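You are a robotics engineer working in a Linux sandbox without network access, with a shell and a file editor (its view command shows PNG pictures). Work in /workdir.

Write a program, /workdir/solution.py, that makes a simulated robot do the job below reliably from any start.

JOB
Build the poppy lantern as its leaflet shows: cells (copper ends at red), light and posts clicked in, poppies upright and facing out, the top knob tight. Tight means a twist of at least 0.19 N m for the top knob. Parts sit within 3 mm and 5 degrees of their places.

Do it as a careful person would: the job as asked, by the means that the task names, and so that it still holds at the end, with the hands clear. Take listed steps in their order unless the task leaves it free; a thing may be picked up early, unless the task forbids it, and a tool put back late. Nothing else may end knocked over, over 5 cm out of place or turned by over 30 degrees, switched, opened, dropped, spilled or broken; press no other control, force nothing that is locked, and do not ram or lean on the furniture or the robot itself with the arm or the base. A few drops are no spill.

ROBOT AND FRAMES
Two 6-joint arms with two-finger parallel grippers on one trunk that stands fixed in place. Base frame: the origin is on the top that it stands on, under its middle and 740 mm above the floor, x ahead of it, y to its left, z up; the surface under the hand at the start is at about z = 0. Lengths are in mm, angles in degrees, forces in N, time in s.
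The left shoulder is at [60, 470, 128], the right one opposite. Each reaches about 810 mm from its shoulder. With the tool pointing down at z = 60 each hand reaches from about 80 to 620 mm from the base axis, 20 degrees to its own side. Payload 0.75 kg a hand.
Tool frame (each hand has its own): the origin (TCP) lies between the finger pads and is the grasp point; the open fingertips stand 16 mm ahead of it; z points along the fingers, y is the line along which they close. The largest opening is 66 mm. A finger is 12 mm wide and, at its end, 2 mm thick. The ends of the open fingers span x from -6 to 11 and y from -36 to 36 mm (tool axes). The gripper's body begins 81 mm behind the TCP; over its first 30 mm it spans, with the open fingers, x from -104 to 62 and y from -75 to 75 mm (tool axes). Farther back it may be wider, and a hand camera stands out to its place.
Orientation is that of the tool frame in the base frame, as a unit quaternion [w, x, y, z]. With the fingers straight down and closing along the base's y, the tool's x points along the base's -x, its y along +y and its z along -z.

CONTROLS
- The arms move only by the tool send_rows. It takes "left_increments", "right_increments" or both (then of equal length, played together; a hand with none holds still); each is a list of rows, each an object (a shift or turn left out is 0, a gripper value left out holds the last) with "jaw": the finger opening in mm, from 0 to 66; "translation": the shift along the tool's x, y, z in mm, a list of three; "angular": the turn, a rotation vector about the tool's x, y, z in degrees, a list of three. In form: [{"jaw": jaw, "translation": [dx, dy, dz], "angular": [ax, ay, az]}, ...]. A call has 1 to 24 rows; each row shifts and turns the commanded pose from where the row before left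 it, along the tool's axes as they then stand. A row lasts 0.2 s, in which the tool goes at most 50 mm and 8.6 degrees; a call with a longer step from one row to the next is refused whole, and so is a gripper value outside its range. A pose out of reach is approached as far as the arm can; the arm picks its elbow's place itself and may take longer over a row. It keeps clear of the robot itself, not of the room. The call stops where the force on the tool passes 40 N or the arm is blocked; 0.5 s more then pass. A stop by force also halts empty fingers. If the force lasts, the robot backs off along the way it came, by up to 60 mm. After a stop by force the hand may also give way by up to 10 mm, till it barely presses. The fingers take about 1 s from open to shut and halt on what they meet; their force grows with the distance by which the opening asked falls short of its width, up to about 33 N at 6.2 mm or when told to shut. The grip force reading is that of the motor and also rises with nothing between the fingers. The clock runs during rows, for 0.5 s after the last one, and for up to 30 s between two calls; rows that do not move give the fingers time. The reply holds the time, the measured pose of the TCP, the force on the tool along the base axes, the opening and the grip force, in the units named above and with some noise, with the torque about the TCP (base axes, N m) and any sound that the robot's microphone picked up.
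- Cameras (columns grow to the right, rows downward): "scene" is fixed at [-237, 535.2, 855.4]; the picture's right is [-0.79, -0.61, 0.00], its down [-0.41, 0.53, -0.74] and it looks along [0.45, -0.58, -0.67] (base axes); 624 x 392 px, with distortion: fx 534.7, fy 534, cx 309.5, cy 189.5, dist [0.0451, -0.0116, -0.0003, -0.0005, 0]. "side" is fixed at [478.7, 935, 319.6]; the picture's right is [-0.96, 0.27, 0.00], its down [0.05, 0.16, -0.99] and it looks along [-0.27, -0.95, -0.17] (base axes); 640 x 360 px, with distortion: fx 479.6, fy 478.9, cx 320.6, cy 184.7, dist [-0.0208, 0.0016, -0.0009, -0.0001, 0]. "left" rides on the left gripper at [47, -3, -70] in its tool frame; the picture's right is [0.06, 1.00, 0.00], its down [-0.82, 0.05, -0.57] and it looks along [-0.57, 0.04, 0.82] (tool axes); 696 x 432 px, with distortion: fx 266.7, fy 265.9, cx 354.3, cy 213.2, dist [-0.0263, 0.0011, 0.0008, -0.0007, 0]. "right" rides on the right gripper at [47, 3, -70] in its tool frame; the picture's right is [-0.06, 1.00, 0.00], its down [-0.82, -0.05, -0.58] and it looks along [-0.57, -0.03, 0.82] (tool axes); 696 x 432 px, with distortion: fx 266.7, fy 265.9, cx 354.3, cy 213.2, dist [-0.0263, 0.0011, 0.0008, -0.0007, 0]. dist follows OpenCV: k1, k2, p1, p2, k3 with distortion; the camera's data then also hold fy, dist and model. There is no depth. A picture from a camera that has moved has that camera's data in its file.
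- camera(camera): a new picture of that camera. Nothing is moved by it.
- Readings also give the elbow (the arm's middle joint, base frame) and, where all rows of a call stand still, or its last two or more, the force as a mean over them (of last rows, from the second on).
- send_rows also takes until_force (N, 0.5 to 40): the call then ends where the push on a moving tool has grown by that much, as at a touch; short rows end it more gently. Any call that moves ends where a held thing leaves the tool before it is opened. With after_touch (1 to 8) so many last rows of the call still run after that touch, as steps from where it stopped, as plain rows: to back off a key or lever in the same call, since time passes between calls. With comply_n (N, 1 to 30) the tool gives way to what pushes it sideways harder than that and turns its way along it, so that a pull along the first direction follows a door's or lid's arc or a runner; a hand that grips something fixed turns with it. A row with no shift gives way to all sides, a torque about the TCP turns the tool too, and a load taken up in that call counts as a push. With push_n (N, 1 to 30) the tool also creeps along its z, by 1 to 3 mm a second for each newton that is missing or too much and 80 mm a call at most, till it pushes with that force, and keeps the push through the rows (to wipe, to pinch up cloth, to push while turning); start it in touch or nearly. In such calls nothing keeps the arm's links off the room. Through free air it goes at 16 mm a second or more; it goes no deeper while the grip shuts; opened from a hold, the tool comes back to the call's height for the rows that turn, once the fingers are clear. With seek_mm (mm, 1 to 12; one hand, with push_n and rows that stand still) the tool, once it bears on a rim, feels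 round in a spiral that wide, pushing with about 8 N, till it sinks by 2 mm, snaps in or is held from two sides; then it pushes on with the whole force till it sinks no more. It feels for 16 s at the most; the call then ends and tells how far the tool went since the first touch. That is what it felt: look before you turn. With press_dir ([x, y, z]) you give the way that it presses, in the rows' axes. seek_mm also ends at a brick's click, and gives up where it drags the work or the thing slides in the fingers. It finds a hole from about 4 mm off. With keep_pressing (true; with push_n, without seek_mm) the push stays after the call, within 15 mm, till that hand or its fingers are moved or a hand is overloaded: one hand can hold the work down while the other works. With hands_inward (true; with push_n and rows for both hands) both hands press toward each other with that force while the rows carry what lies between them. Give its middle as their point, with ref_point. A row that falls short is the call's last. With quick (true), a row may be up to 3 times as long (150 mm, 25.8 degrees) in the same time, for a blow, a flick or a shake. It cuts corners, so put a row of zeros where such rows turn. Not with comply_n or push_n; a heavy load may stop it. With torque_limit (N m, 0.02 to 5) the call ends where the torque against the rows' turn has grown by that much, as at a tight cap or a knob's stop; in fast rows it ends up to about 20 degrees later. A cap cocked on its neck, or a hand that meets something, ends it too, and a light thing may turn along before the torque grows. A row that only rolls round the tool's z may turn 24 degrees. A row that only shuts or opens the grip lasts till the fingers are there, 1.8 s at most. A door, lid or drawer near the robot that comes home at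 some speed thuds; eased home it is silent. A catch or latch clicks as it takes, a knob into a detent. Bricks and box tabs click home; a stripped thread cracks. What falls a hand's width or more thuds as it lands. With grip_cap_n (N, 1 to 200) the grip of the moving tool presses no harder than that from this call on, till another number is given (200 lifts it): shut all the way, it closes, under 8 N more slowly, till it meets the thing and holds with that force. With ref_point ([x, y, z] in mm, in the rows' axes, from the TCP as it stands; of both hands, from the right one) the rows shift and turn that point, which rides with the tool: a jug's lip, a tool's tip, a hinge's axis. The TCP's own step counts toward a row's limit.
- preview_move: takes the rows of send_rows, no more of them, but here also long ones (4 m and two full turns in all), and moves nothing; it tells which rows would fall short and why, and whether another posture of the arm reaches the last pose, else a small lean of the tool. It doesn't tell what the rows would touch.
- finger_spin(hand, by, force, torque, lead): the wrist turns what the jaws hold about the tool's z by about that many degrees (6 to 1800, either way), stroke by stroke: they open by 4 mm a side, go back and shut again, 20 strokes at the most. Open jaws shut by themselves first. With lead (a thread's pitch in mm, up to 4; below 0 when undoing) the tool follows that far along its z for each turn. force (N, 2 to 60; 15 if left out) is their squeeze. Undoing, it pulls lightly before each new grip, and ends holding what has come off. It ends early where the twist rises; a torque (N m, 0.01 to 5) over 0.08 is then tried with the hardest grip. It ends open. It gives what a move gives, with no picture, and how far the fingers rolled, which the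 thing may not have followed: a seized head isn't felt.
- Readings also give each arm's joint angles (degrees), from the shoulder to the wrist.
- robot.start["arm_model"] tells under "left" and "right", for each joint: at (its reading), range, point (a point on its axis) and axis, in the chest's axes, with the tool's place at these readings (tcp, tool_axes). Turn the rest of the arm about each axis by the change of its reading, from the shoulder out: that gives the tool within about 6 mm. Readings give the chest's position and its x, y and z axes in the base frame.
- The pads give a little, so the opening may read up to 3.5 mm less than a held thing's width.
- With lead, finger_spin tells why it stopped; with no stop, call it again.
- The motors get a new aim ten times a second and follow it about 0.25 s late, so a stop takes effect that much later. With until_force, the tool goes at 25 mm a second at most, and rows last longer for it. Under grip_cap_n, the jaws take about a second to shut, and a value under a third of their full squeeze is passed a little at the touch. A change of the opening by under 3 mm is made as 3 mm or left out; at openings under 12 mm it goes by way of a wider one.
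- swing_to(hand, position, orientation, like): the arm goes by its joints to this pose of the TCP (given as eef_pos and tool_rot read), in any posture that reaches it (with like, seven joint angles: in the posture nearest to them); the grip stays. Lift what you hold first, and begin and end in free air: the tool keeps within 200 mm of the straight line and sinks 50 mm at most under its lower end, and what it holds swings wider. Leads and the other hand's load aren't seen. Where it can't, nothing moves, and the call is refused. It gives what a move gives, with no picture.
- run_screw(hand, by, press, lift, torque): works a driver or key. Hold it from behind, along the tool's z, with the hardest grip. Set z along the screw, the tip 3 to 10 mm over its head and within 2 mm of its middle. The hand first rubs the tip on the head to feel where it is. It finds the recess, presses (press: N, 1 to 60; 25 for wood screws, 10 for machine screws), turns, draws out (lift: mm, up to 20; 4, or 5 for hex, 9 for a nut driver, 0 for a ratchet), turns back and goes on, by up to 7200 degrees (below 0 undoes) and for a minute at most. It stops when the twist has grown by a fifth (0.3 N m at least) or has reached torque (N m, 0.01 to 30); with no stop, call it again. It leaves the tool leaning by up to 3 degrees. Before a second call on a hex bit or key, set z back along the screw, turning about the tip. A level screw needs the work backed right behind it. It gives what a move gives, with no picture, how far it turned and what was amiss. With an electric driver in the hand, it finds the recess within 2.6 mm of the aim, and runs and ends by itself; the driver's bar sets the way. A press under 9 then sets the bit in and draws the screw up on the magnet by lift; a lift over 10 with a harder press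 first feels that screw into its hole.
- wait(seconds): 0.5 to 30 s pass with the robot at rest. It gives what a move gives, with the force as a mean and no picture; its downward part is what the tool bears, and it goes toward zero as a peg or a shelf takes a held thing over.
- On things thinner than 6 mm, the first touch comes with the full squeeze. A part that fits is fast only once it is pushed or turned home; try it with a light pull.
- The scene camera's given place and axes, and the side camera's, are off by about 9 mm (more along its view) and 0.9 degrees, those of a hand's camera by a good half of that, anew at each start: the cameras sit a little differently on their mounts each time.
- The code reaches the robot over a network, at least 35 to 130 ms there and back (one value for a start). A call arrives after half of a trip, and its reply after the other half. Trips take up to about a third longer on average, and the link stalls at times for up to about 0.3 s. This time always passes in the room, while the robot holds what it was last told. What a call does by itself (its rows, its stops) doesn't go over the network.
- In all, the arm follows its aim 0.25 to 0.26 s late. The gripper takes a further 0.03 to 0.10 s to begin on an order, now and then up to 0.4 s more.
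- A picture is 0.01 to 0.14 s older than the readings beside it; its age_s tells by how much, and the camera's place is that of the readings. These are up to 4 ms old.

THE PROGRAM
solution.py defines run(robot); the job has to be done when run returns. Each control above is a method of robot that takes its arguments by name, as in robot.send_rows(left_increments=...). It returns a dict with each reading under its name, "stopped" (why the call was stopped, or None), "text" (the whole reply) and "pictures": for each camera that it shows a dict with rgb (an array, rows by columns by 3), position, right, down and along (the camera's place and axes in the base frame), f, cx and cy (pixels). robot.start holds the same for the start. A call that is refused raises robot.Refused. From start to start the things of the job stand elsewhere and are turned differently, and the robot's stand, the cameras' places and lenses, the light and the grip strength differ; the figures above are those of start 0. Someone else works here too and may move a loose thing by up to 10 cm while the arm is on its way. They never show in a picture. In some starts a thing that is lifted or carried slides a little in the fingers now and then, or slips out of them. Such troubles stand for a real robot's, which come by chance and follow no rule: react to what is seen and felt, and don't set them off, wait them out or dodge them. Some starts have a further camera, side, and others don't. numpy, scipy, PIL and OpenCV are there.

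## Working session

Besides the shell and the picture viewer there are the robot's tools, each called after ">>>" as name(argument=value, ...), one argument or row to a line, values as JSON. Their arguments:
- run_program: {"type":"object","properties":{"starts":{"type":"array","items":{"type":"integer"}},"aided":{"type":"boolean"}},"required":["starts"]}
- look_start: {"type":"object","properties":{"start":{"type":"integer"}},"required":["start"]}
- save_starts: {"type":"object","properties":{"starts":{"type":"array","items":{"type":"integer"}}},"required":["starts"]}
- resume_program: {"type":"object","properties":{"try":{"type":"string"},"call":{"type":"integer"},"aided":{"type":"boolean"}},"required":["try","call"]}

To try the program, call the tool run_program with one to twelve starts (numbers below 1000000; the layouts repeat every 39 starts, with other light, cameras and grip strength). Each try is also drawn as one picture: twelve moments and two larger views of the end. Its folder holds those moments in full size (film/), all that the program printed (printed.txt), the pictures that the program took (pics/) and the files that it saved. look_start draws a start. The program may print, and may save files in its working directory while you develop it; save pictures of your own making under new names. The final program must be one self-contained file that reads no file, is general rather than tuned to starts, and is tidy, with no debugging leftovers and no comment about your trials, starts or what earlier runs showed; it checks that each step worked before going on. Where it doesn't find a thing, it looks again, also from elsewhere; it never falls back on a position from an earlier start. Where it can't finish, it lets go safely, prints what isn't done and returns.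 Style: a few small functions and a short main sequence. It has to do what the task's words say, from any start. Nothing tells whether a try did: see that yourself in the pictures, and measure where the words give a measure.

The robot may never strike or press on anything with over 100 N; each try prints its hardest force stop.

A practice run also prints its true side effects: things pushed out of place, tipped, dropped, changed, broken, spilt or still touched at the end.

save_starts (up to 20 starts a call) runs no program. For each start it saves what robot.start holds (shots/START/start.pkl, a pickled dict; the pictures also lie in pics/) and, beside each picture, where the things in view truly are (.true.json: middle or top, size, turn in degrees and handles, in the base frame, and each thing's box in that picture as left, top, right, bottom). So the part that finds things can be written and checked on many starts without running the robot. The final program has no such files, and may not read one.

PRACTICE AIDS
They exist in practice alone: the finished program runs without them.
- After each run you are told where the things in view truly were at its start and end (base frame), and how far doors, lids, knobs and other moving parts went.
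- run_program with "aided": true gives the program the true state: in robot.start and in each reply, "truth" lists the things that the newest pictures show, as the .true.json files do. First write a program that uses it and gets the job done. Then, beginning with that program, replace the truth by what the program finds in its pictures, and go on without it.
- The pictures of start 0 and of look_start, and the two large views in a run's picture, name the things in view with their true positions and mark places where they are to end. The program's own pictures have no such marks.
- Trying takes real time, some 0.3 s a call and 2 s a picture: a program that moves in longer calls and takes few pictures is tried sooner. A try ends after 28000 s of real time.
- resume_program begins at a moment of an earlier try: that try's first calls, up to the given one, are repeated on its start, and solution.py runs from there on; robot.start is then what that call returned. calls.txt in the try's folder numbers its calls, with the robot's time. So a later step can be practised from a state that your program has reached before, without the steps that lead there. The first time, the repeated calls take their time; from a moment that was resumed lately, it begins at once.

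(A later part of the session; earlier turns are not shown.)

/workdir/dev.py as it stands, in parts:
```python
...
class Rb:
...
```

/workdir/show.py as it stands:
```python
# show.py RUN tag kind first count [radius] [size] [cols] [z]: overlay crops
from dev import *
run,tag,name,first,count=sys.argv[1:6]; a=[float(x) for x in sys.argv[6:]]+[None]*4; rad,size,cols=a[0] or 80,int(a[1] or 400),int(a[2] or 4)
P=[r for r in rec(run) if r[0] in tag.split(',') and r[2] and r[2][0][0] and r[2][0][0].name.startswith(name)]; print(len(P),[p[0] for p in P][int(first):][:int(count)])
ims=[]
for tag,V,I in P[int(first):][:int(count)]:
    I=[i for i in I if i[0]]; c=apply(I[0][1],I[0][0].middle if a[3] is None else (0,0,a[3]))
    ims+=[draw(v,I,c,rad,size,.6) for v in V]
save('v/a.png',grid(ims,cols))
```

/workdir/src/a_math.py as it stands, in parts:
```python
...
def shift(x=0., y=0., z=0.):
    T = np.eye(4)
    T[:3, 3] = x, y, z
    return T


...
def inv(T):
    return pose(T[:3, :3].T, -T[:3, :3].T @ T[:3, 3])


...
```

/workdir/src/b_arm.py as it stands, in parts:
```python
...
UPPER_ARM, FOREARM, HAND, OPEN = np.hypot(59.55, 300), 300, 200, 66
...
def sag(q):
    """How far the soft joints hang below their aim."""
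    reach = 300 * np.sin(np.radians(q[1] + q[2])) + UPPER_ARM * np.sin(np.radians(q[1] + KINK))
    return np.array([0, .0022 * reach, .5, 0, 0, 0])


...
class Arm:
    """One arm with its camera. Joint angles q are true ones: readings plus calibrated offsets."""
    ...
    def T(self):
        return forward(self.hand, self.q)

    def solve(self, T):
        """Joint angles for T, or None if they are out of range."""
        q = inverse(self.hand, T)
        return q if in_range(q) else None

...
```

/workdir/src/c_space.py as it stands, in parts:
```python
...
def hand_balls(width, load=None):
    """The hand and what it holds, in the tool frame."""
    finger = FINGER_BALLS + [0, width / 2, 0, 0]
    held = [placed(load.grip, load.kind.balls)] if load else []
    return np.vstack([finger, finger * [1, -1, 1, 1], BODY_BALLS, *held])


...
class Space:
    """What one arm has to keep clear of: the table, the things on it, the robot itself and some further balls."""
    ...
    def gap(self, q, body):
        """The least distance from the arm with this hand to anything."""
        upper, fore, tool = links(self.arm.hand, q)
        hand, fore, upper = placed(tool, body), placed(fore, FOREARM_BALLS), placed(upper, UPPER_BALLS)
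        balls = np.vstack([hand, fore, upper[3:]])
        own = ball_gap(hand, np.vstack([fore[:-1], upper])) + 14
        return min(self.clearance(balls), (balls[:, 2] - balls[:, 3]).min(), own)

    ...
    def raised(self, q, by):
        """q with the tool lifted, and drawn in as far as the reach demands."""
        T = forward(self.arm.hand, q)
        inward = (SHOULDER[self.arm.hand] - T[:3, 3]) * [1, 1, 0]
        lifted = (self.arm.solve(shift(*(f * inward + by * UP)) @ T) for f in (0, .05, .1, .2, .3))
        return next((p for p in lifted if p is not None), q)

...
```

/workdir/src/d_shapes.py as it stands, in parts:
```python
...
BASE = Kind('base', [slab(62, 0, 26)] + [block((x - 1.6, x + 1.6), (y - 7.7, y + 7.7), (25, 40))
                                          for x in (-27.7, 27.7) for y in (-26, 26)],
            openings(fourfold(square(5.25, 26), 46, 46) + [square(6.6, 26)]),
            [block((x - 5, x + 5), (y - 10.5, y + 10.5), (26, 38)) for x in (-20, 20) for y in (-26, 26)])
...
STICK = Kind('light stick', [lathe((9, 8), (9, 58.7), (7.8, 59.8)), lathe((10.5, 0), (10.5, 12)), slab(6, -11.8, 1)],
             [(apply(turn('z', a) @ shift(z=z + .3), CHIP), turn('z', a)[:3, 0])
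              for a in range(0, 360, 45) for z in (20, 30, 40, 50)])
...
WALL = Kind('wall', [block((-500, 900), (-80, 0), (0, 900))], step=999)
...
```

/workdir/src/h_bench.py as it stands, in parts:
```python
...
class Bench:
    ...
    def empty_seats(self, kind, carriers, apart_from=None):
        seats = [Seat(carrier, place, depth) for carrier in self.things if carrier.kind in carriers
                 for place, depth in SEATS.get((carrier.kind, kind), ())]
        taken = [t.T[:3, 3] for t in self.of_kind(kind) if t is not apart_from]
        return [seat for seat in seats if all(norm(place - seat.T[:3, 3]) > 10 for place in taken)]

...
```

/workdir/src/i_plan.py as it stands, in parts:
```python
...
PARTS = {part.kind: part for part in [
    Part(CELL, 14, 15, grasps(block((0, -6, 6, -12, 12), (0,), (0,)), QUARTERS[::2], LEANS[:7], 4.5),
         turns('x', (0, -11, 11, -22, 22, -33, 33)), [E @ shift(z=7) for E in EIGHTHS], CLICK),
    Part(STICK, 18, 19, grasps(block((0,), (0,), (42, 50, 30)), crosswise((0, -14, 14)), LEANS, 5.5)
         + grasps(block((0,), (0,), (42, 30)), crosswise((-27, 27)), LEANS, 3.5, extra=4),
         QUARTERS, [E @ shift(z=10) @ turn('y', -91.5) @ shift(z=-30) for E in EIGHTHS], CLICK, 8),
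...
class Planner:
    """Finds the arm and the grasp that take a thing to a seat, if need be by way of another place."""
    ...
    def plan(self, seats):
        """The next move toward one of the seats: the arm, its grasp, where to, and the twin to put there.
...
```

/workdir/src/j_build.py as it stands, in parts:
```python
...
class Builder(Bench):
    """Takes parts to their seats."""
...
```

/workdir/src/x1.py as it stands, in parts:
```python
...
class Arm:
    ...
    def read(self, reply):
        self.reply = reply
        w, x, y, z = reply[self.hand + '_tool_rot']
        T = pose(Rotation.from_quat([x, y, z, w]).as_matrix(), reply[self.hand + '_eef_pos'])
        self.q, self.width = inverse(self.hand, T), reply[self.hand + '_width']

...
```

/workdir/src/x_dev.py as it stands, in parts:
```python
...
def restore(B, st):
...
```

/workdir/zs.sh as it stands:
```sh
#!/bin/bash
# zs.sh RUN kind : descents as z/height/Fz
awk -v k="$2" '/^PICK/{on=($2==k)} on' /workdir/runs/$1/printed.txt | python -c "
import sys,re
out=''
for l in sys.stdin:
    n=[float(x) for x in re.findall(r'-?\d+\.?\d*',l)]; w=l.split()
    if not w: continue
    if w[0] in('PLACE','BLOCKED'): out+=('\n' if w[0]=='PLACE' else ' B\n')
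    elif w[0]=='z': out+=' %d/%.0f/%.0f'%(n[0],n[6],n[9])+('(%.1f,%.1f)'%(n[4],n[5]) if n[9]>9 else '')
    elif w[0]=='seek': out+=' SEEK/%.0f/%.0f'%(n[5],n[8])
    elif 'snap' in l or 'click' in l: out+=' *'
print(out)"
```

View /workdir/v/a.png

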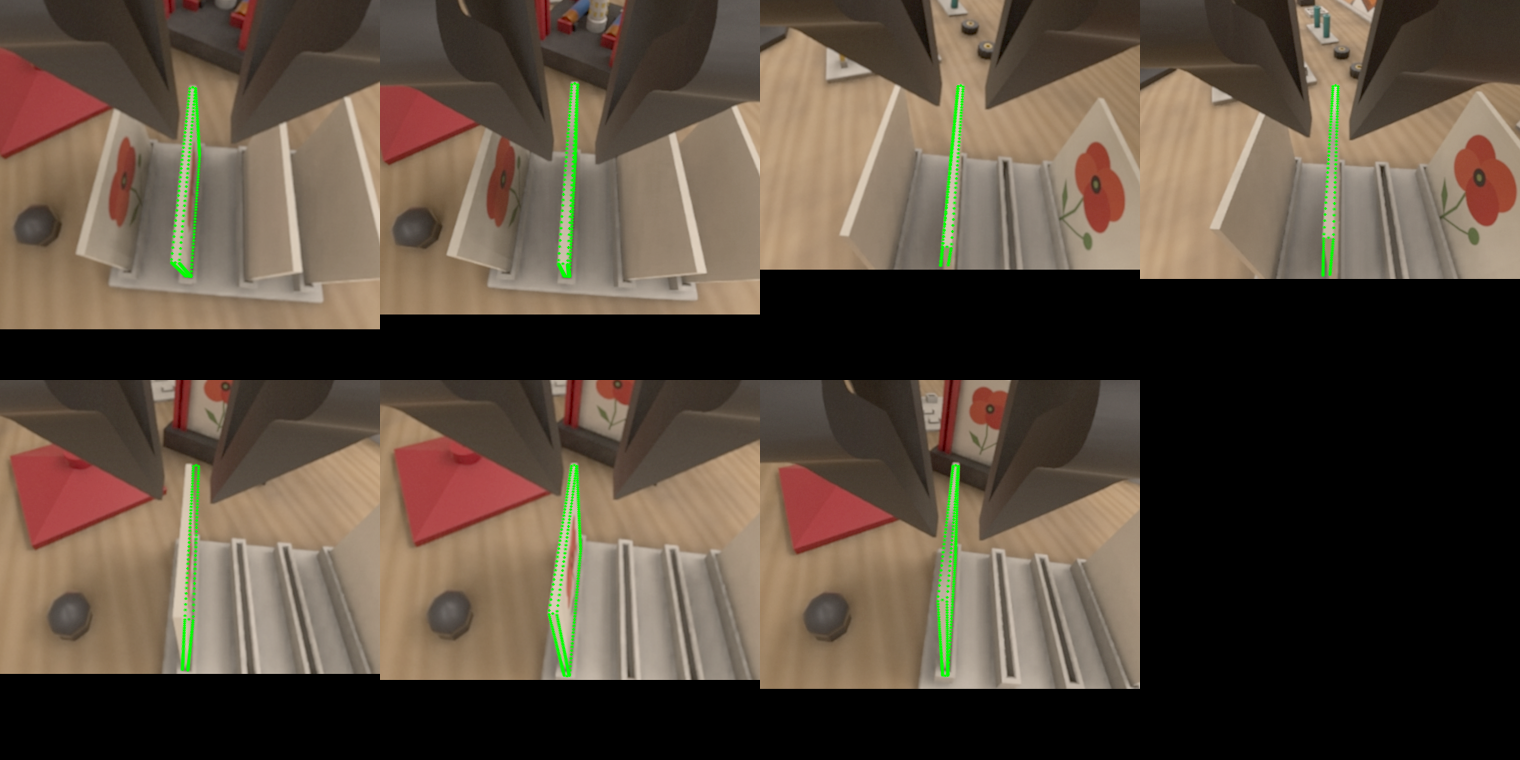

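```bash
cd /workdir && for s in 7 10 25; do echo == $s; ./zs.sh 035_start$s pane | grep -B0 " B" | cut -c1-250; done; awk '/^PICK top/{on=1} /Setback/{if(on)exit} on' runs/035_start25/printed.txt | grep -v "46 N" | cut -c1-150; OMP_NUM_THREADS=1 python show.py 035_start25 grip,placed,sight top 0 4 100 380 4
```

```text
== 7
 101/101/4 98/98/5 95/95/4 92/94/12(-0.6,0.6) B
--
 101/100/5 98/97/4 95/94/6 92/94/11(-0.0,-0.1) B
== 10
 101/100/5 98/97/5 95/94/8 92/94/13(0.3,-0.8) B
== 25
 101/102/5 98/98/6 95/95/6 92/94/6 89/93/14(-0.6,1.3) B
--
 101/99/5 98/95/4 95/91/5 92/87/4 89/84/6 86/80/4 76/70/4 66/58/4 56/50/4 46/40/4 36/30/4 26/23/5 16/15/5 6/7/6 3/5/7 0/5/15(1.6,0.7) B
--
 101/100/-1 98/99/10(1.7,-0.4) 95/98/14(2.0,-0.8) B
PICK top frame right lean 0.06 True call 664
 locate top frame 0.7 443.5 [0.86 -1.98 -1.69 -0.22 0.09 0.34]
 settle [-0.12 -1.01 0.45] [-0.15 -0.15 0.14 0.1 0.02 -0.23]
 settle [0. 0.27 -0.63] [0.16 0.09 0. -0.28 -0.08 0.25]
 locate top frame 0.68 787.01 [0.04 -0.1 -0.04 -0.05 0.03 -0.01]
 down [0.25 0.2 0.01] [0.33 0.17 0.7 ] F [2.7 0.5 4.7] w 31.8 0.2
 shut [0.25 0.2 0.01] [0.53 -0.13 -0.1 ] F [3.8 1. 7.2] w 20.3 33.0
 up [-0.4 0.73 -0.04] [-2.14 -1.57 -3.16] F [0.2 0.3 -8.7] w 20.3 32.8
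 grip 0.71 314.97 [-0.42 0.13 0.1 -0.06 -0.08 -0.14]
 fine 0.71 314.97 [-0.43 0.11 0.1 -0.07 -0.09 -0.14]
PLACE lean 1.02 True call 675
 locate base 0.71 672.51 [-0.11 0.3 -0.27 -0.24 -0.11 0.3 ]
 anchor left 0.71 674.29 [0.12 0.03 0.11 -0.07 -0.01 0. ]
 anchor right 0 0 [0. 0. 0. 0. 0. 0.]
 grip 0.55 607.29 [-0.19 0.16 0.08 0.03 -0.33 -0.29]
 fine 0.55 608.03 [-0.18 0.24 0.05 0.06 -0.3 -0.27]
 settle [0.22 -0.35 0.22] [-0.04 0.07 -0.14 0. 0.24 -0.3 ]
 settle [-0.3 0.21 -0.58] [0.02 -0.09 0.24 0.04 -0.31 0.33]
 z 8.5 [-0.1 -0.09 0.32] [0.37 0.07 9.08] F [0.7 1.3 5.5] w 20.3 33.4
 z 5.5 [-0.01 -0.02 0.48] [0.57 0.46 6.68] F [2.6 8.1 10.3] w 20.3 32.9
 z 2.5 [0.3 -0.08 0.75] [1.16 0.66 5.4 ] F [2.9 7.9 13.6] w 20.6 32.8
 seek [0.45 -1.53 -2.52] [-1.18 -4.03 -1.71] F [7. -11.2 5.8] w 20.3 32.4
 open [0.57 -1.3 -1.53] [-6.52 -2.63 -1.72] F [8.8 -1.3 11. ] w 31.1 0.0
 locate base 0.45 443.05 [-5.39 1.09 -0.44 -0.08 -0.05 -2.06]
 wide 0.58 547.6 [-4.8 1.27 0.09 -0.06 0.22 -5.94]
 locate top frame 0.34 924.61 [2.98 2.59 0.58 -0.27 -0.53 -0.54]
 wide 0.37 919.04 [2.9 -4.96 3.15 -0.18 -0.31 -2.42]
 locate top frame 0.38 1137.38 [2.28 5.99 1.21 -0.15 0.12 -1.66]
 wide 0.4 1147.55 [3.1 18.27 2.82 0.34 0.13 -2.63]
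2 ['grip', 'grip']
```

View /workdir/v/a.png

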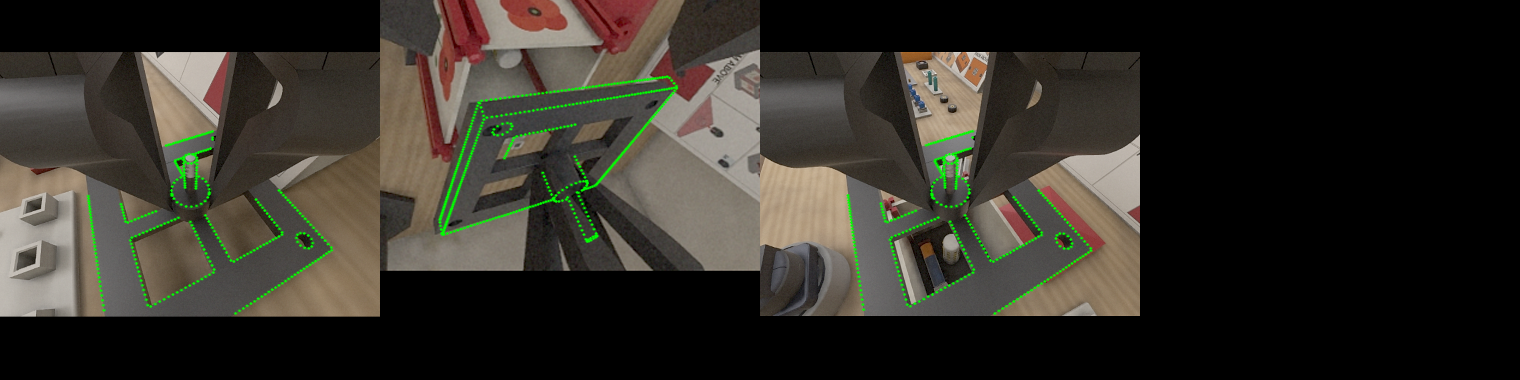

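```bash
cd /workdir && grep "misfit\|anchor" runs/035_start25/printed.txt | cut -c1-210 | awk 'NR<4 || /right/' | cut -c1-200 | head -22; grep -n "^wall\|^leaflet" runs/035_start25/printed.txt | head -3; grep -A12 "PLACE lean 0.* False call 15" runs/035_start25/printed.txt | cut -c1-330 | head -8
```

```text
 misfit 2.79 20 [] [0.39 0.12 0.08 -0.68 -1.04 1.39] [-0.25 -0.2 -0.59 1.49 1.36 0.49]
 misfit 2.81 25 [array([2.33, 0.02, 10.43]), array([2.83, -0.02, 10.17])] [0.36 0.07 0.13 -0.7 -1.07 1.46] [-0.24 -0.3 -0.5 1.55 1.3 0.68]
 anchor left 0.73 386.79 [0.2 0.18 -0.23 -0.5 0.02 0.14]
 anchor right 0.7 215.02 [-0.16 -0.16 0.11 0.25 0.05 -0.16]
 anchor right 0.74 244.63 [-0.39 -0.33 0.34 0.32 0.18 -0.05]
 anchor right 0.77 155.95 [-0.05 -0.14 0.53 0.1 0.05 -0.1 ]
 anchor right 0.76 178.7 [-0.06 0.07 0.55 0.13 0.01 -0.13]
 anchor right 0.77 203.2 [-0.23 -0.16 -0.38 0.16 0.06 -0.19]
 anchor right 0.74 270.69 [-0.4 -0.2 0.07 0.33 -0.09 -0.13]
 anchor right 0.73 344.93 [-0.01 -0.51 -0.13 0.53 0.21 -0.02]
 anchor right 0.72 412.44 [-0.09 0.15 -0.12 0.54 0.2 -0.03]
 anchor right 0.73 345.08 [0.06 -0.57 -0.29 0.45 0.26 -0.01]
 anchor right 0.71 770.12 [0.2 0.17 -0.12 0.55 0.08 -0.09]
 anchor right 0.7 270.99 [-0.25 -0.15 0.1 0.19 0.07 -0.1 ]
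 anchor right 0.67 253.71 [-0.16 -0.15 0.08 0.14 0.14 -0.11]
 anchor right 0.73 780.41 [-0.26 0.1 -0.33 0.28 0.12 -0.02]
 anchor right 0.71 667.96 [0.07 0.06 0.11 0.24 0.1 -0. ]
 anchor right 0.71 666.5 [-0.32 -0.16 0.31 0.21 0.12 -0.06]
 anchor right 0.65 369.08 [-0.13 -0.45 0.06 0.36 0.2 -0.06]
 anchor right 0.68 206.08 [-0.39 -0.65 0.21 0.39 0.21 -0.07]
 anchor right 0 0 [0. 0. 0. 0. 0. 0.]
31:wall [200. -621. 450.] 0.0 [0. 0. 1.] 0.0
36:leaflet [556.83 -38.25 128.5 ] -0.19 [0.49 0. 0.87] 0.0
165:wall [200. -621. 450.] 0.0 [0. 0. 1.] 0.0
PLACE lean 0.67 False call 151
Setback: the right arm has no free way.
 CALL 155 send_rows stopped in row 13 (right hand): the arm was blocked (upper a measured one 46 N 1
Setback: the right arm could not follow.
 CALL 156 wait None 46 N 1
 CALL 157 send_rows stopped in row 12 (right hand): the arm was blocked (upper a measured one 46 N 2
Setback: the right arm could not follow.
 CALL 158 wait None 46 N 2
```

```bash
cd /workdir && cat > t71.py <<'E'
from dev import *
exec(open('src/x_dev.py').read().split('job = run')[0].split('ALL =')[1].join(['ALL =','']))
def load(run,call):
    S=pickle.load(open(f'runs/{run}/states.pkl','rb'))
    st=pickle.load(open('shots/0/start.pkl','rb')); Arm.look=lambda s:None
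    B=Builder(Rb(st)); call=max(c for c in S if c<=call); restore(B,S[call])
    for a in B.arms: a.reading=a.aim+sag(a.aim); a.width=PARTS[a.load.kind].width if a.load else OPEN
    return B
if __name__=='__main__':
    B=load('035_start25',153); arm=B.arms[0]; t=arm.load; print(arm.q,arm.T[:3,3],B.arms[1].q, B.arms[1].T[:3,3])
    P=Planner(B,t); _,G,seat,tw=P.plan(B.empty_seats(STICK,(BASE,),t)); T=shift(z=seat.depth+25)@seat.T@tw@inv(t.grip); print(T[:3,3],arm.solve(T))
    sp=Space(arm,B.things); body=hand_balls(arm.width,t); print('gap',sp.gap(arm.q,body),sp.gap(arm.solve(T),body))
    for z in 40,80,110,130: q=sp.raised(arm.q,z); print(z,q,sp.gap(q,body))
    print([ (t.kind.name,t.T[:3,3]) for t in B.things if t.kind is WALL])
E
OMP_NUM_THREADS=1 python t71.py
```

```text
[ 40.42 -20.24 146.94   2.87  44.34 -14.06] [ 225.89 -319.51   53.36] [-94.79   2.9  120.89  77.77  38.52 104.82] [144.63  22.05 148.77]
[ 119.79 -179.95   53.41] [ 78.69  -1.5  127.44  -0.62  53.61  78.36]
gap 15.699976210192972 33.76997534636776
40 [ 40.42 -25.63 142.04   2.46  54.61 -13.43] -1.1383688926406421
80 [ 40.42 -29.15 136.25   2.24  63.92 -12.99] -11.752561559746482
110 [ 40.42 -30.75 131.41   2.13  70.36 -12.72] -16.460204081769916
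130 [ 40.42 -31.39 127.96   2.09  74.44 -12.56] -18.31627166166504
[('wall', array([   0., -581.,    0.]))]
```

```bash
cd /workdir; wc -l src/*; cat build.sh
```

```text
    79 src/a_math.py
   187 src/b_arm.py
   122 src/c_space.py
   188 src/d_shapes.py
     6 src/e1.txt
   170 src/e_vision.py
   170 src/f_find.py
    61 src/g_calibrate.py
   248 src/h_bench.py
   149 src/i_plan.py
   369 src/j_build.py
    58 src/x1.py
    48 src/x2.py
    54 src/x_dev.py
    65 src/y3.py
     1 src/y4.py
    22 src/y5.py
    14 src/y6.py
    23 src/y7.py
     6 src/y8.py
  2040 total
#!/bin/bash
# build.sh y3  => dev build with that main
cd /workdir; cat src/[a-w]_*.py src/x_dev.py src/$1.py > solution.py; python -c "import solution"
```

```bash
cd /workdir; cat src/a_math.py src/b_arm.py src/c_space.py
```

```text
"""Builds the poppy lantern: cells, light stick, posts, panes, top frame, roof and knob.

Lengths are in mm, angles in degrees, poses are 4x4 matrices in the base frame.
"""
import copy
import functools
import itertools

import cv2
import numpy as np
from scipy import ndimage
from scipy.optimize import least_squares
from scipy.spatial import ConvexHull
from scipy.spatial.distance import cdist
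from scipy.spatial.transform import Rotation

norm = np.linalg.norm


class Trouble(Exception):
    """A step did not work."""


# ---------------------------------------------------------------- poses

def shift(x=0., y=0., z=0.):
    T = np.eye(4)
    T[:3, 3] = x, y, z
    return T


def turn(axis, angle):
    i, j = {'x': (1, 2), 'y': (2, 0), 'z': (0, 1)}[axis]
    c, s = np.cos(np.radians(angle)), np.sin(np.radians(angle))
    T = np.eye(4)
    T[i, i], T[i, j], T[j, i], T[j, j] = c, -s, s, c
    return T


def pose(R, p):
    T = np.eye(4)
    T[:3, :3], T[:3, 3] = R, p
    return T


def inv(T):
    return pose(T[:3, :3].T, -T[:3, :3].T @ T[:3, 3])


def apply(T, points):
    return np.asarray(points, float) @ T[:3, :3].T + T[:3, 3]


def twist(v):
    """The pose of a shift and a rotation vector."""
    return pose(cv2.Rodrigues(np.radians(v[3:]))[0], v[:3])


def untwist(T):
    return np.r_[T[:3, 3], Rotation.from_matrix(T[:3, :3]).as_rotvec(degrees=True)]


def apart(a, b, distance, angle):
    step = untwist(inv(a) @ b)
    return norm(step[:3]) > distance or norm(step[3:]) > angle


def wrap(angle, period=360):
    return (angle + period / 2) % period - period / 2


def heading(v):
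    return np.degrees(np.arctan2(v[1], v[0]))


DOWN = turn('y', 180)
UP = np.array([0., 0., 1.])


# ---------------------------------------------------------------- arms

SHOULDER = {'left': np.array([60., 470., 128.]), 'right': np.array([60., -470., 128.])}
MOUNT = {'left': twist([47.4, -3.2, -69.7, -28.06, -26.4, 83.64]),
         'right': twist([47.3, 2.8, -69.2, -26.84, -28.53, 90.22])}
LOWEST = np.array([-165, -98, 22, -165, 15, -168])
HIGHEST = np.array([165, 66, 172, 165, 122, 168])
UPPER_ARM, FOREARM, HAND, OPEN = np.hypot(59.55, 300), 300, 200, 66
KINK = heading([300, 59.55])


def links(hand, q):
    """The frames of the upper arm, the forearm and the tool."""
    upper = shift(*SHOULDER[hand]) @ turn('z', q[0]) @ turn('y', q[1])
    fore = upper @ shift(59.55, 0, 300) @ turn('y', q[2]) @ turn('z', q[3])
    return upper, fore, fore @ shift(z=FOREARM) @ turn('y', q[4]) @ shift(z=HAND) @ turn('z', q[5])


def forward(hand, q):
    return links(hand, q)[2]


def inverse(hand, T):
    """The joint angles for a tool pose, elbow up and wrist bent down; stretched if it is out of reach."""
    w = T[:3, 3] - HAND * T[:3, 2] - SHOULDER[hand]
    c = np.clip((w @ w - UPPER_ARM ** 2 - FOREARM ** 2) / (2 * UPPER_ARM * FOREARM), -1, 1)
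    s = np.sqrt(1 - c * c)
    waist, elbow = heading(w), heading([c, s]) + KINK
    shoulder = heading([w[2], norm(w[:2])]) - heading([UPPER_ARM + FOREARM * c, FOREARM * s]) - KINK
    M = (turn('y', -shoulder - elbow) @ turn('z', -waist) @ T)[:3, :3]
    wrist = heading(M[:2, 2]), heading([M[2, 2], norm(M[:2, 2])]), heading([-M[2, 0], M[2, 1]])
    return np.array([waist, shoulder, elbow, *wrist])


def in_range(q):
    return (LOWEST < q).all() and (q < HIGHEST).all()


def sag(q):
    """How far the soft joints hang below their aim."""
    reach = 300 * np.sin(np.radians(q[1] + q[2])) + UPPER_ARM * np.sin(np.radians(q[1] + KINK))
    return np.array([0, .0022 * reach, .5, 0, 0, 0])


PLAY = np.array([.3, 1.3, .8, .6, .7, .5])     # a free joint rests at most this far from its aim
LAG = np.array([.15, .8, .25, .15, -.05, .2])  # how far it trails at the end of a run-up
RUN_UP = np.array([.8, 2.6, 0, 1.4, 0, 1.4])
FRICTION = np.array([0, 1.3, .5, 0, .4, 0])    # how much more it trails once it has turned back


class Arm:
    """One arm with its camera. Joint angles q are true ones: readings plus calibrated offsets."""

    def __init__(self, robot, hand):
        self.robot, self.hand = robot, hand
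        self.offsets, self.mount, self.view, self.wood = np.zeros(6), MOUNT[hand], None, None
        self.load, self.lead, self.clicked, self.adrift, self.failures = None, LAG, False, True, []
        self.note(robot.start)
        self.aim = self.reading - sag(self.reading)

    def note(self, reply):
        w, x, y, z = reply[self.hand + '_tool_rot']
        R = Rotation.from_quat([x, y, z, w]).as_matrix()
        self.reading = inverse(self.hand, pose(R, reply[self.hand + '_eef_pos']))
        self.width, self.reply = reply[self.hand + '_width'], reply
        self.support, self.torque = reply[self.hand + '_wrist_force'][2], reply[self.hand + '_torque'][2]
        self.clicked |= any(sound in reply.get('heard', '') for sound in ('snap', 'click'))

    @property
    def q(self):
        return self.reading + self.offsets

    @property
    def T(self):
        return forward(self.hand, self.q)

    def solve(self, T):
        """Joint angles for T, or None if they are out of range."""
        q = inverse(self.hand, T)
        return q if in_range(q) else None

    def play(self, rows, **options):
        """Sends rows. After a press, a stop or a row that fell short, the robot's aim is no longer known."""
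        self.note(self.robot.send_rows(**{self.hand + '_increments': rows}, **options))
        failed = self.reply['stopped'] or 'short by' in self.reply['text']
        if failed or options:
            self.aim, self.adrift = self.reading - sag(self.reading), True
        if failed and not options:
            self.failures.append(self.T)
            raise Trouble(f'the {self.hand} arm could not follow')

    def send(self, path, jaw=None, **options):
        """Aims at these joint angles, one row each."""
        for first in range(0, len(path), 24):
            rows = []
            for q in path[first:first + 24]:
                T = forward(self.hand, self.aim)
                step = untwist(inv(T) @ forward(self.hand, q - self.offsets - sag(q)))
                step = np.r_[step[:3].round(1), step[3:].round(2)]
                rows.append({'translation': step[:3].tolist(), 'angular': step[3:].tolist()})
                self.aim = inverse(self.hand, T @ twist(step))
            if jaw is not None:
                rows[0]['jaw'] = float(np.clip(jaw, 0, OPEN))
            self.play(rows, **options)

    @property
    def goal(self):
        """The joint angles that the present aim stands for."""
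        return self.aim + self.offsets + sag(self.reading)

    def glide(self, way, speed=30):
        """Follows joint waypoints with a soft start and stop, at about speed mm a row."""
        way = np.array([self.goal, *way])
        dense = np.vstack([np.linspace(a, b, 6)[:-1] for a, b in zip(way, way[1:])] + [way[-1]])
        tools = [forward(self.hand, q) for q in dense]
        steps = [untwist(inv(a) @ b) for a, b in zip(tools, tools[1:])]
        cost = np.cumsum([0] + [max(norm(s[:3]), 5 * norm(s[3:]), 1e-6) for s in steps]) / speed
        rows = int(cost[-1]) + 3
        pace = np.minimum(1, np.minimum(np.arange(1, rows + 1), np.arange(rows, 0, -1)) / 3)
        at = np.cumsum(pace) / pace.sum() * cost[-1]
        self.send(np.stack([np.interp(at, cost, joint) for joint in dense.T], 1))

    def settle(self, T, tip, tolerance):
        """Comes down to T, again and again in the same way, till the point tip is that near its place."""
        q = inverse(self.hand, T)
        back, self.lead = inverse(self.hand, shift(z=10) @ T) - q - RUN_UP, LAG.copy()
        back[1] = min(back[1], -RUN_UP[1])
        self.glide([q + self.lead + back], 15)
        for attempt in range(12):
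            self.send([q + self.lead + f * back for f in (1, 1, .8, .6, .42, .27, .15, .06, 0)])
            miss = apply(T, tip) - apply(self.T, tip)
            log('   settle', miss, q - self.q)  #dev
            if norm(miss * (1, 1, .3)) < tolerance * (1 + .12 * attempt):
                break
            if norm(miss) > 20:
                raise Trouble(f'something holds the {self.hand} arm back')
            self.lead += (q - self.q) / (1.5 + attempt)

    def height(self, T):
        return self.T[2, 3] - T[2, 3]

    def plumb(self, T, height, speed=4):
        """Goes straight down or up to that height over T, leading the joints by their friction."""
        start = forward(self.hand, self.goal - self.lead)[2, 3] - T[2, 3]
        way = np.array([inverse(self.hand, shift(z=z) @ T) for z in np.linspace(start, height, 7)])
        rising = FRICTION * np.clip(way[-1] - way[0], -1, 1) if height > max(start, 5) else 0
        self.glide(way[1:] + self.lead + rising, speed)

    def rise(self, T, height):
        self.plumb(T, height, 8)
        if self.adrift:
            self.resync()

    def feel(self, force):
        """Presses down, and feels round for the hole where the load bears on a rim."""
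        self.send([self.goal] * 2, push_n=force, seek_mm=3, press_dir=(-self.T[2, :3]).round(4).tolist())
        self.lead = np.zeros(6)

    def roll(self, angle):
        """Turns the tool about its own axis."""
        count = int(np.ceil(abs(angle) / 22))
        step = round(angle / count, 2)
        self.aim[5] += count * step
        self.play([{'angular': [0, 0, step]}] * count)

    def jaw(self, width):
        self.send([self.goal] * (4 if width else 6), jaw=width)

    def resync(self):
        """Sets the aim afresh, after the robot has shifted it by itself."""
        rest, self.adrift = self.reading - sag(self.reading), False
        self.aim = np.clip(self.aim, rest - PLAY, rest + PLAY)
        T = forward(self.hand, self.aim)
        x, y, z, w = Rotation.from_matrix(T[:3, :3]).as_quat().tolist()
        self.note(self.robot.swing_to(hand=self.hand, position=T[:3, 3].tolist(), orientation=[w, x, y, z]))

    def look(self):
        self.view = View(self, self.robot.camera(camera=self.hand)['pictures'][self.hand])
        return self.view

    def peek(self):
        """A picture with empty fingers opened out of the way."""
        if not self.load and self.width < OPEN - 3:
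            self.jaw(OPEN)
        return self.look()


# ---------------------------------------------------------------- free space

def finger_balls():
    balls = []
    for z, count in (14, 5), (10, 5), (5, 4), (-2, 3), (-10, 3), (-20, 3), (-32, 3), (-46, 4), (-62, 3):
        back = min(15 - z, 56)
        r = 1.1 + .165 * back
        xs = np.linspace(-2 - .42 * back + r, 9.3 + .28 * back - r, count)
        balls += [(x, .095 * back + r, z, r) for x in xs]
    return np.array(balls)


FINGER_BALLS = finger_balls()
BODY_BALLS = np.array([(x, y, -90, 19) for x in (-9, 9) for y in np.linspace(-64, 64, 8)]
                      + [(52, 0, -82, 16), (35, 0, -88, 10), (0, 0, -122, 35), (-28, 0, -112, 24),
                         (0, 0, -160, 42), (0, 0, -200, 42)]
                      + [(x, y, z, 22) for x, z in ((-90, -114), (-68, -124), (-50, -130)) for y in (-9, 9)])
FOREARM_BALLS = np.array([(0, 0, z, r) for z, r in ((0, 40), (50, 28), (90, 26), (130, 26), (170, 28),
                                                    (205, 32), (240, 34))])
UPPER_BALLS = np.array([(0, 0, z, 28) for z in range(60, 301, 48)])
SHOULDER_BALLS = np.array([(0, 0, -8, 65)] + [(85 * np.cos(a), 85 * np.sin(a), z, 30)
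                                              for a in np.arange(16) * np.pi / 8 for z in (-120, -63)])
POLE_BALLS = np.array([(5, 0, 20, 55), (0, 0, 65, 42)] + [(-.2 * z + 15, 0, z, 34) for z in range(100, 560, 40)])


def placed(T, balls):
    return np.c_[apply(T, balls[:, :3]), balls[:, 3]]


def hand_balls(width, load=None):
    """The hand and what it holds, in the tool frame."""
    finger = FINGER_BALLS + [0, width / 2, 0, 0]
    held = [placed(load.grip, load.kind.balls)] if load else []
    return np.vstack([finger, finger * [1, -1, 1, 1], BODY_BALLS, *held])


def arm_balls(arm, q):
    parts = UPPER_BALLS, FOREARM_BALLS, hand_balls(arm.width, arm.load)
    return np.vstack([placed(T, balls) for T, balls in zip(links(arm.hand, q), parts)])


def column(arm, T, dive):
    """The room that an arm takes to work its way so far down from the tool pose T."""
    heights = np.linspace(20, -dive, int(dive / 25) + 2)
    return np.vstack([arm_balls(arm, inverse(arm.hand, shift(z=z) @ T)) for z in heights]) + (0, 0, 0, 10)


def ball_gap(a, b):
    return (cdist(a[:, :3], b[:, :3]) - a[:, 3:] - b[:, 3]).min()


def travel(a, b):
    return norm((a - b) * (2, 1.5, 1.5, 1.2, 1.2, .5))


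class Space:
    """What one arm has to keep clear of: the table, the things on it, the robot itself and some further balls."""

    def __init__(self, arm, things, *balls):
        self.arm = arm
        boxes = [(inv(t.T @ shift(*middle)), half) for t in (PLINTHS, *things) for middle, half in t.kind.boxes]
        self.turns = np.array([T[:3, :3] for T, _ in boxes]).reshape(-1, 3).T
        self.shifts = np.array([T[:3, 3] for T, _ in boxes]).ravel()
        self.halves = np.array([half for _, half in boxes]).ravel()
        self.balls = np.vstack([POLE_BALLS, *(SHOULDER_BALLS + [*p, 0] for p in SHOULDER.values()), *balls])

    def gap(self, q, body):
        """The least distance from the arm with this hand to anything."""
        upper, fore, tool = links(self.arm.hand, q)
        hand, fore, upper = placed(tool, body), placed(fore, FOREARM_BALLS), placed(upper, UPPER_BALLS)
        balls = np.vstack([hand, fore, upper[3:]])
        own = ball_gap(hand, np.vstack([fore[:-1], upper])) + 14
        return min(self.clearance(balls), (balls[:, 2] - balls[:, 3]).min(), own)

    def clearance(self, balls):
        beyond = np.maximum(np.abs(balls[:, :3] @ self.turns + self.shifts) - self.halves, 0) ** 2
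        boxes = np.sqrt(beyond.reshape(len(balls), -1, 3).sum(2).min(1, initial=1e6)) - balls[:, 3]
        return min(boxes.min(), ball_gap(balls, self.balls))

    def passes(self, a, b, body, margin):
        """Whether the joint move from a to b keeps the margin; near its ends their own gaps will do."""
        steps = int(np.abs(b - a) @ [9, 9, 8, 5, 5, 2] / 15) + 2
        first, last = self.gap(a, body), self.gap(b, body)
        for k in np.argsort(np.arange(steps) * .618 % 1):
            q = a + (b - a) * (k + .5) / steps
            need = min(margin, first - 1 + k, last - 1 + steps - 1 - k)
            if self.gap(q, body) < need:
                return False
        return True

    def raised(self, q, by):
        """q with the tool lifted, and drawn in as far as the reach demands."""
        T = forward(self.arm.hand, q)
        inward = (SHOULDER[self.arm.hand] - T[:3, 3]) * [1, 1, 0]
        lifted = (self.arm.solve(shift(*(f * inward + by * UP)) @ T) for f in (0, .05, .1, .2, .3))
        return next((p for p in lifted if p is not None), q)

    def extend(self, ways, q, body, margin):
        """One of the nearest of these ways, carried on to q; None if none of them gets there."""
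        nearest = sorted(ways, key=lambda way: sum(map(travel, way, way[1:])) / 2 + travel(way[-1], q))[:3]
        return next((way + [q] for way in nearest if self.passes(way[-1], q, body, margin)), None)

    def route(self, goal, body, margin=20):
        """Joint waypoints from where the arm stands to the goal, or None. Ways grow from both ends till they meet."""
        ends, rng = (self.arm.q, goal), np.random.default_rng(0)
        if self.passes(*ends, body, margin):
            return [goal]
        trees = [[[end]] for end in ends]
        for attempt, side in itertools.product(range(150), (0, 1)):
            q = self.raised(ends[side], (40, 80, 130, 200)[attempt % 4])
            if attempt > 3:
                q = q + rng.uniform(0, .6) * (ends[1 - side] - q) + rng.normal(0, [20, 12, 16, 25, 20, 40])
            near = in_range(q) and self.gap(q, body) > margin and self.extend(trees[side], q, body, margin)
            if near:
                trees[side].append(near)
                far = self.extend(trees[1 - side], q, body, margin)
                if far:
                    first, second = (far, near) if side else (near, far)
                    return first[1:] + second[-2::-1]
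        return None
```

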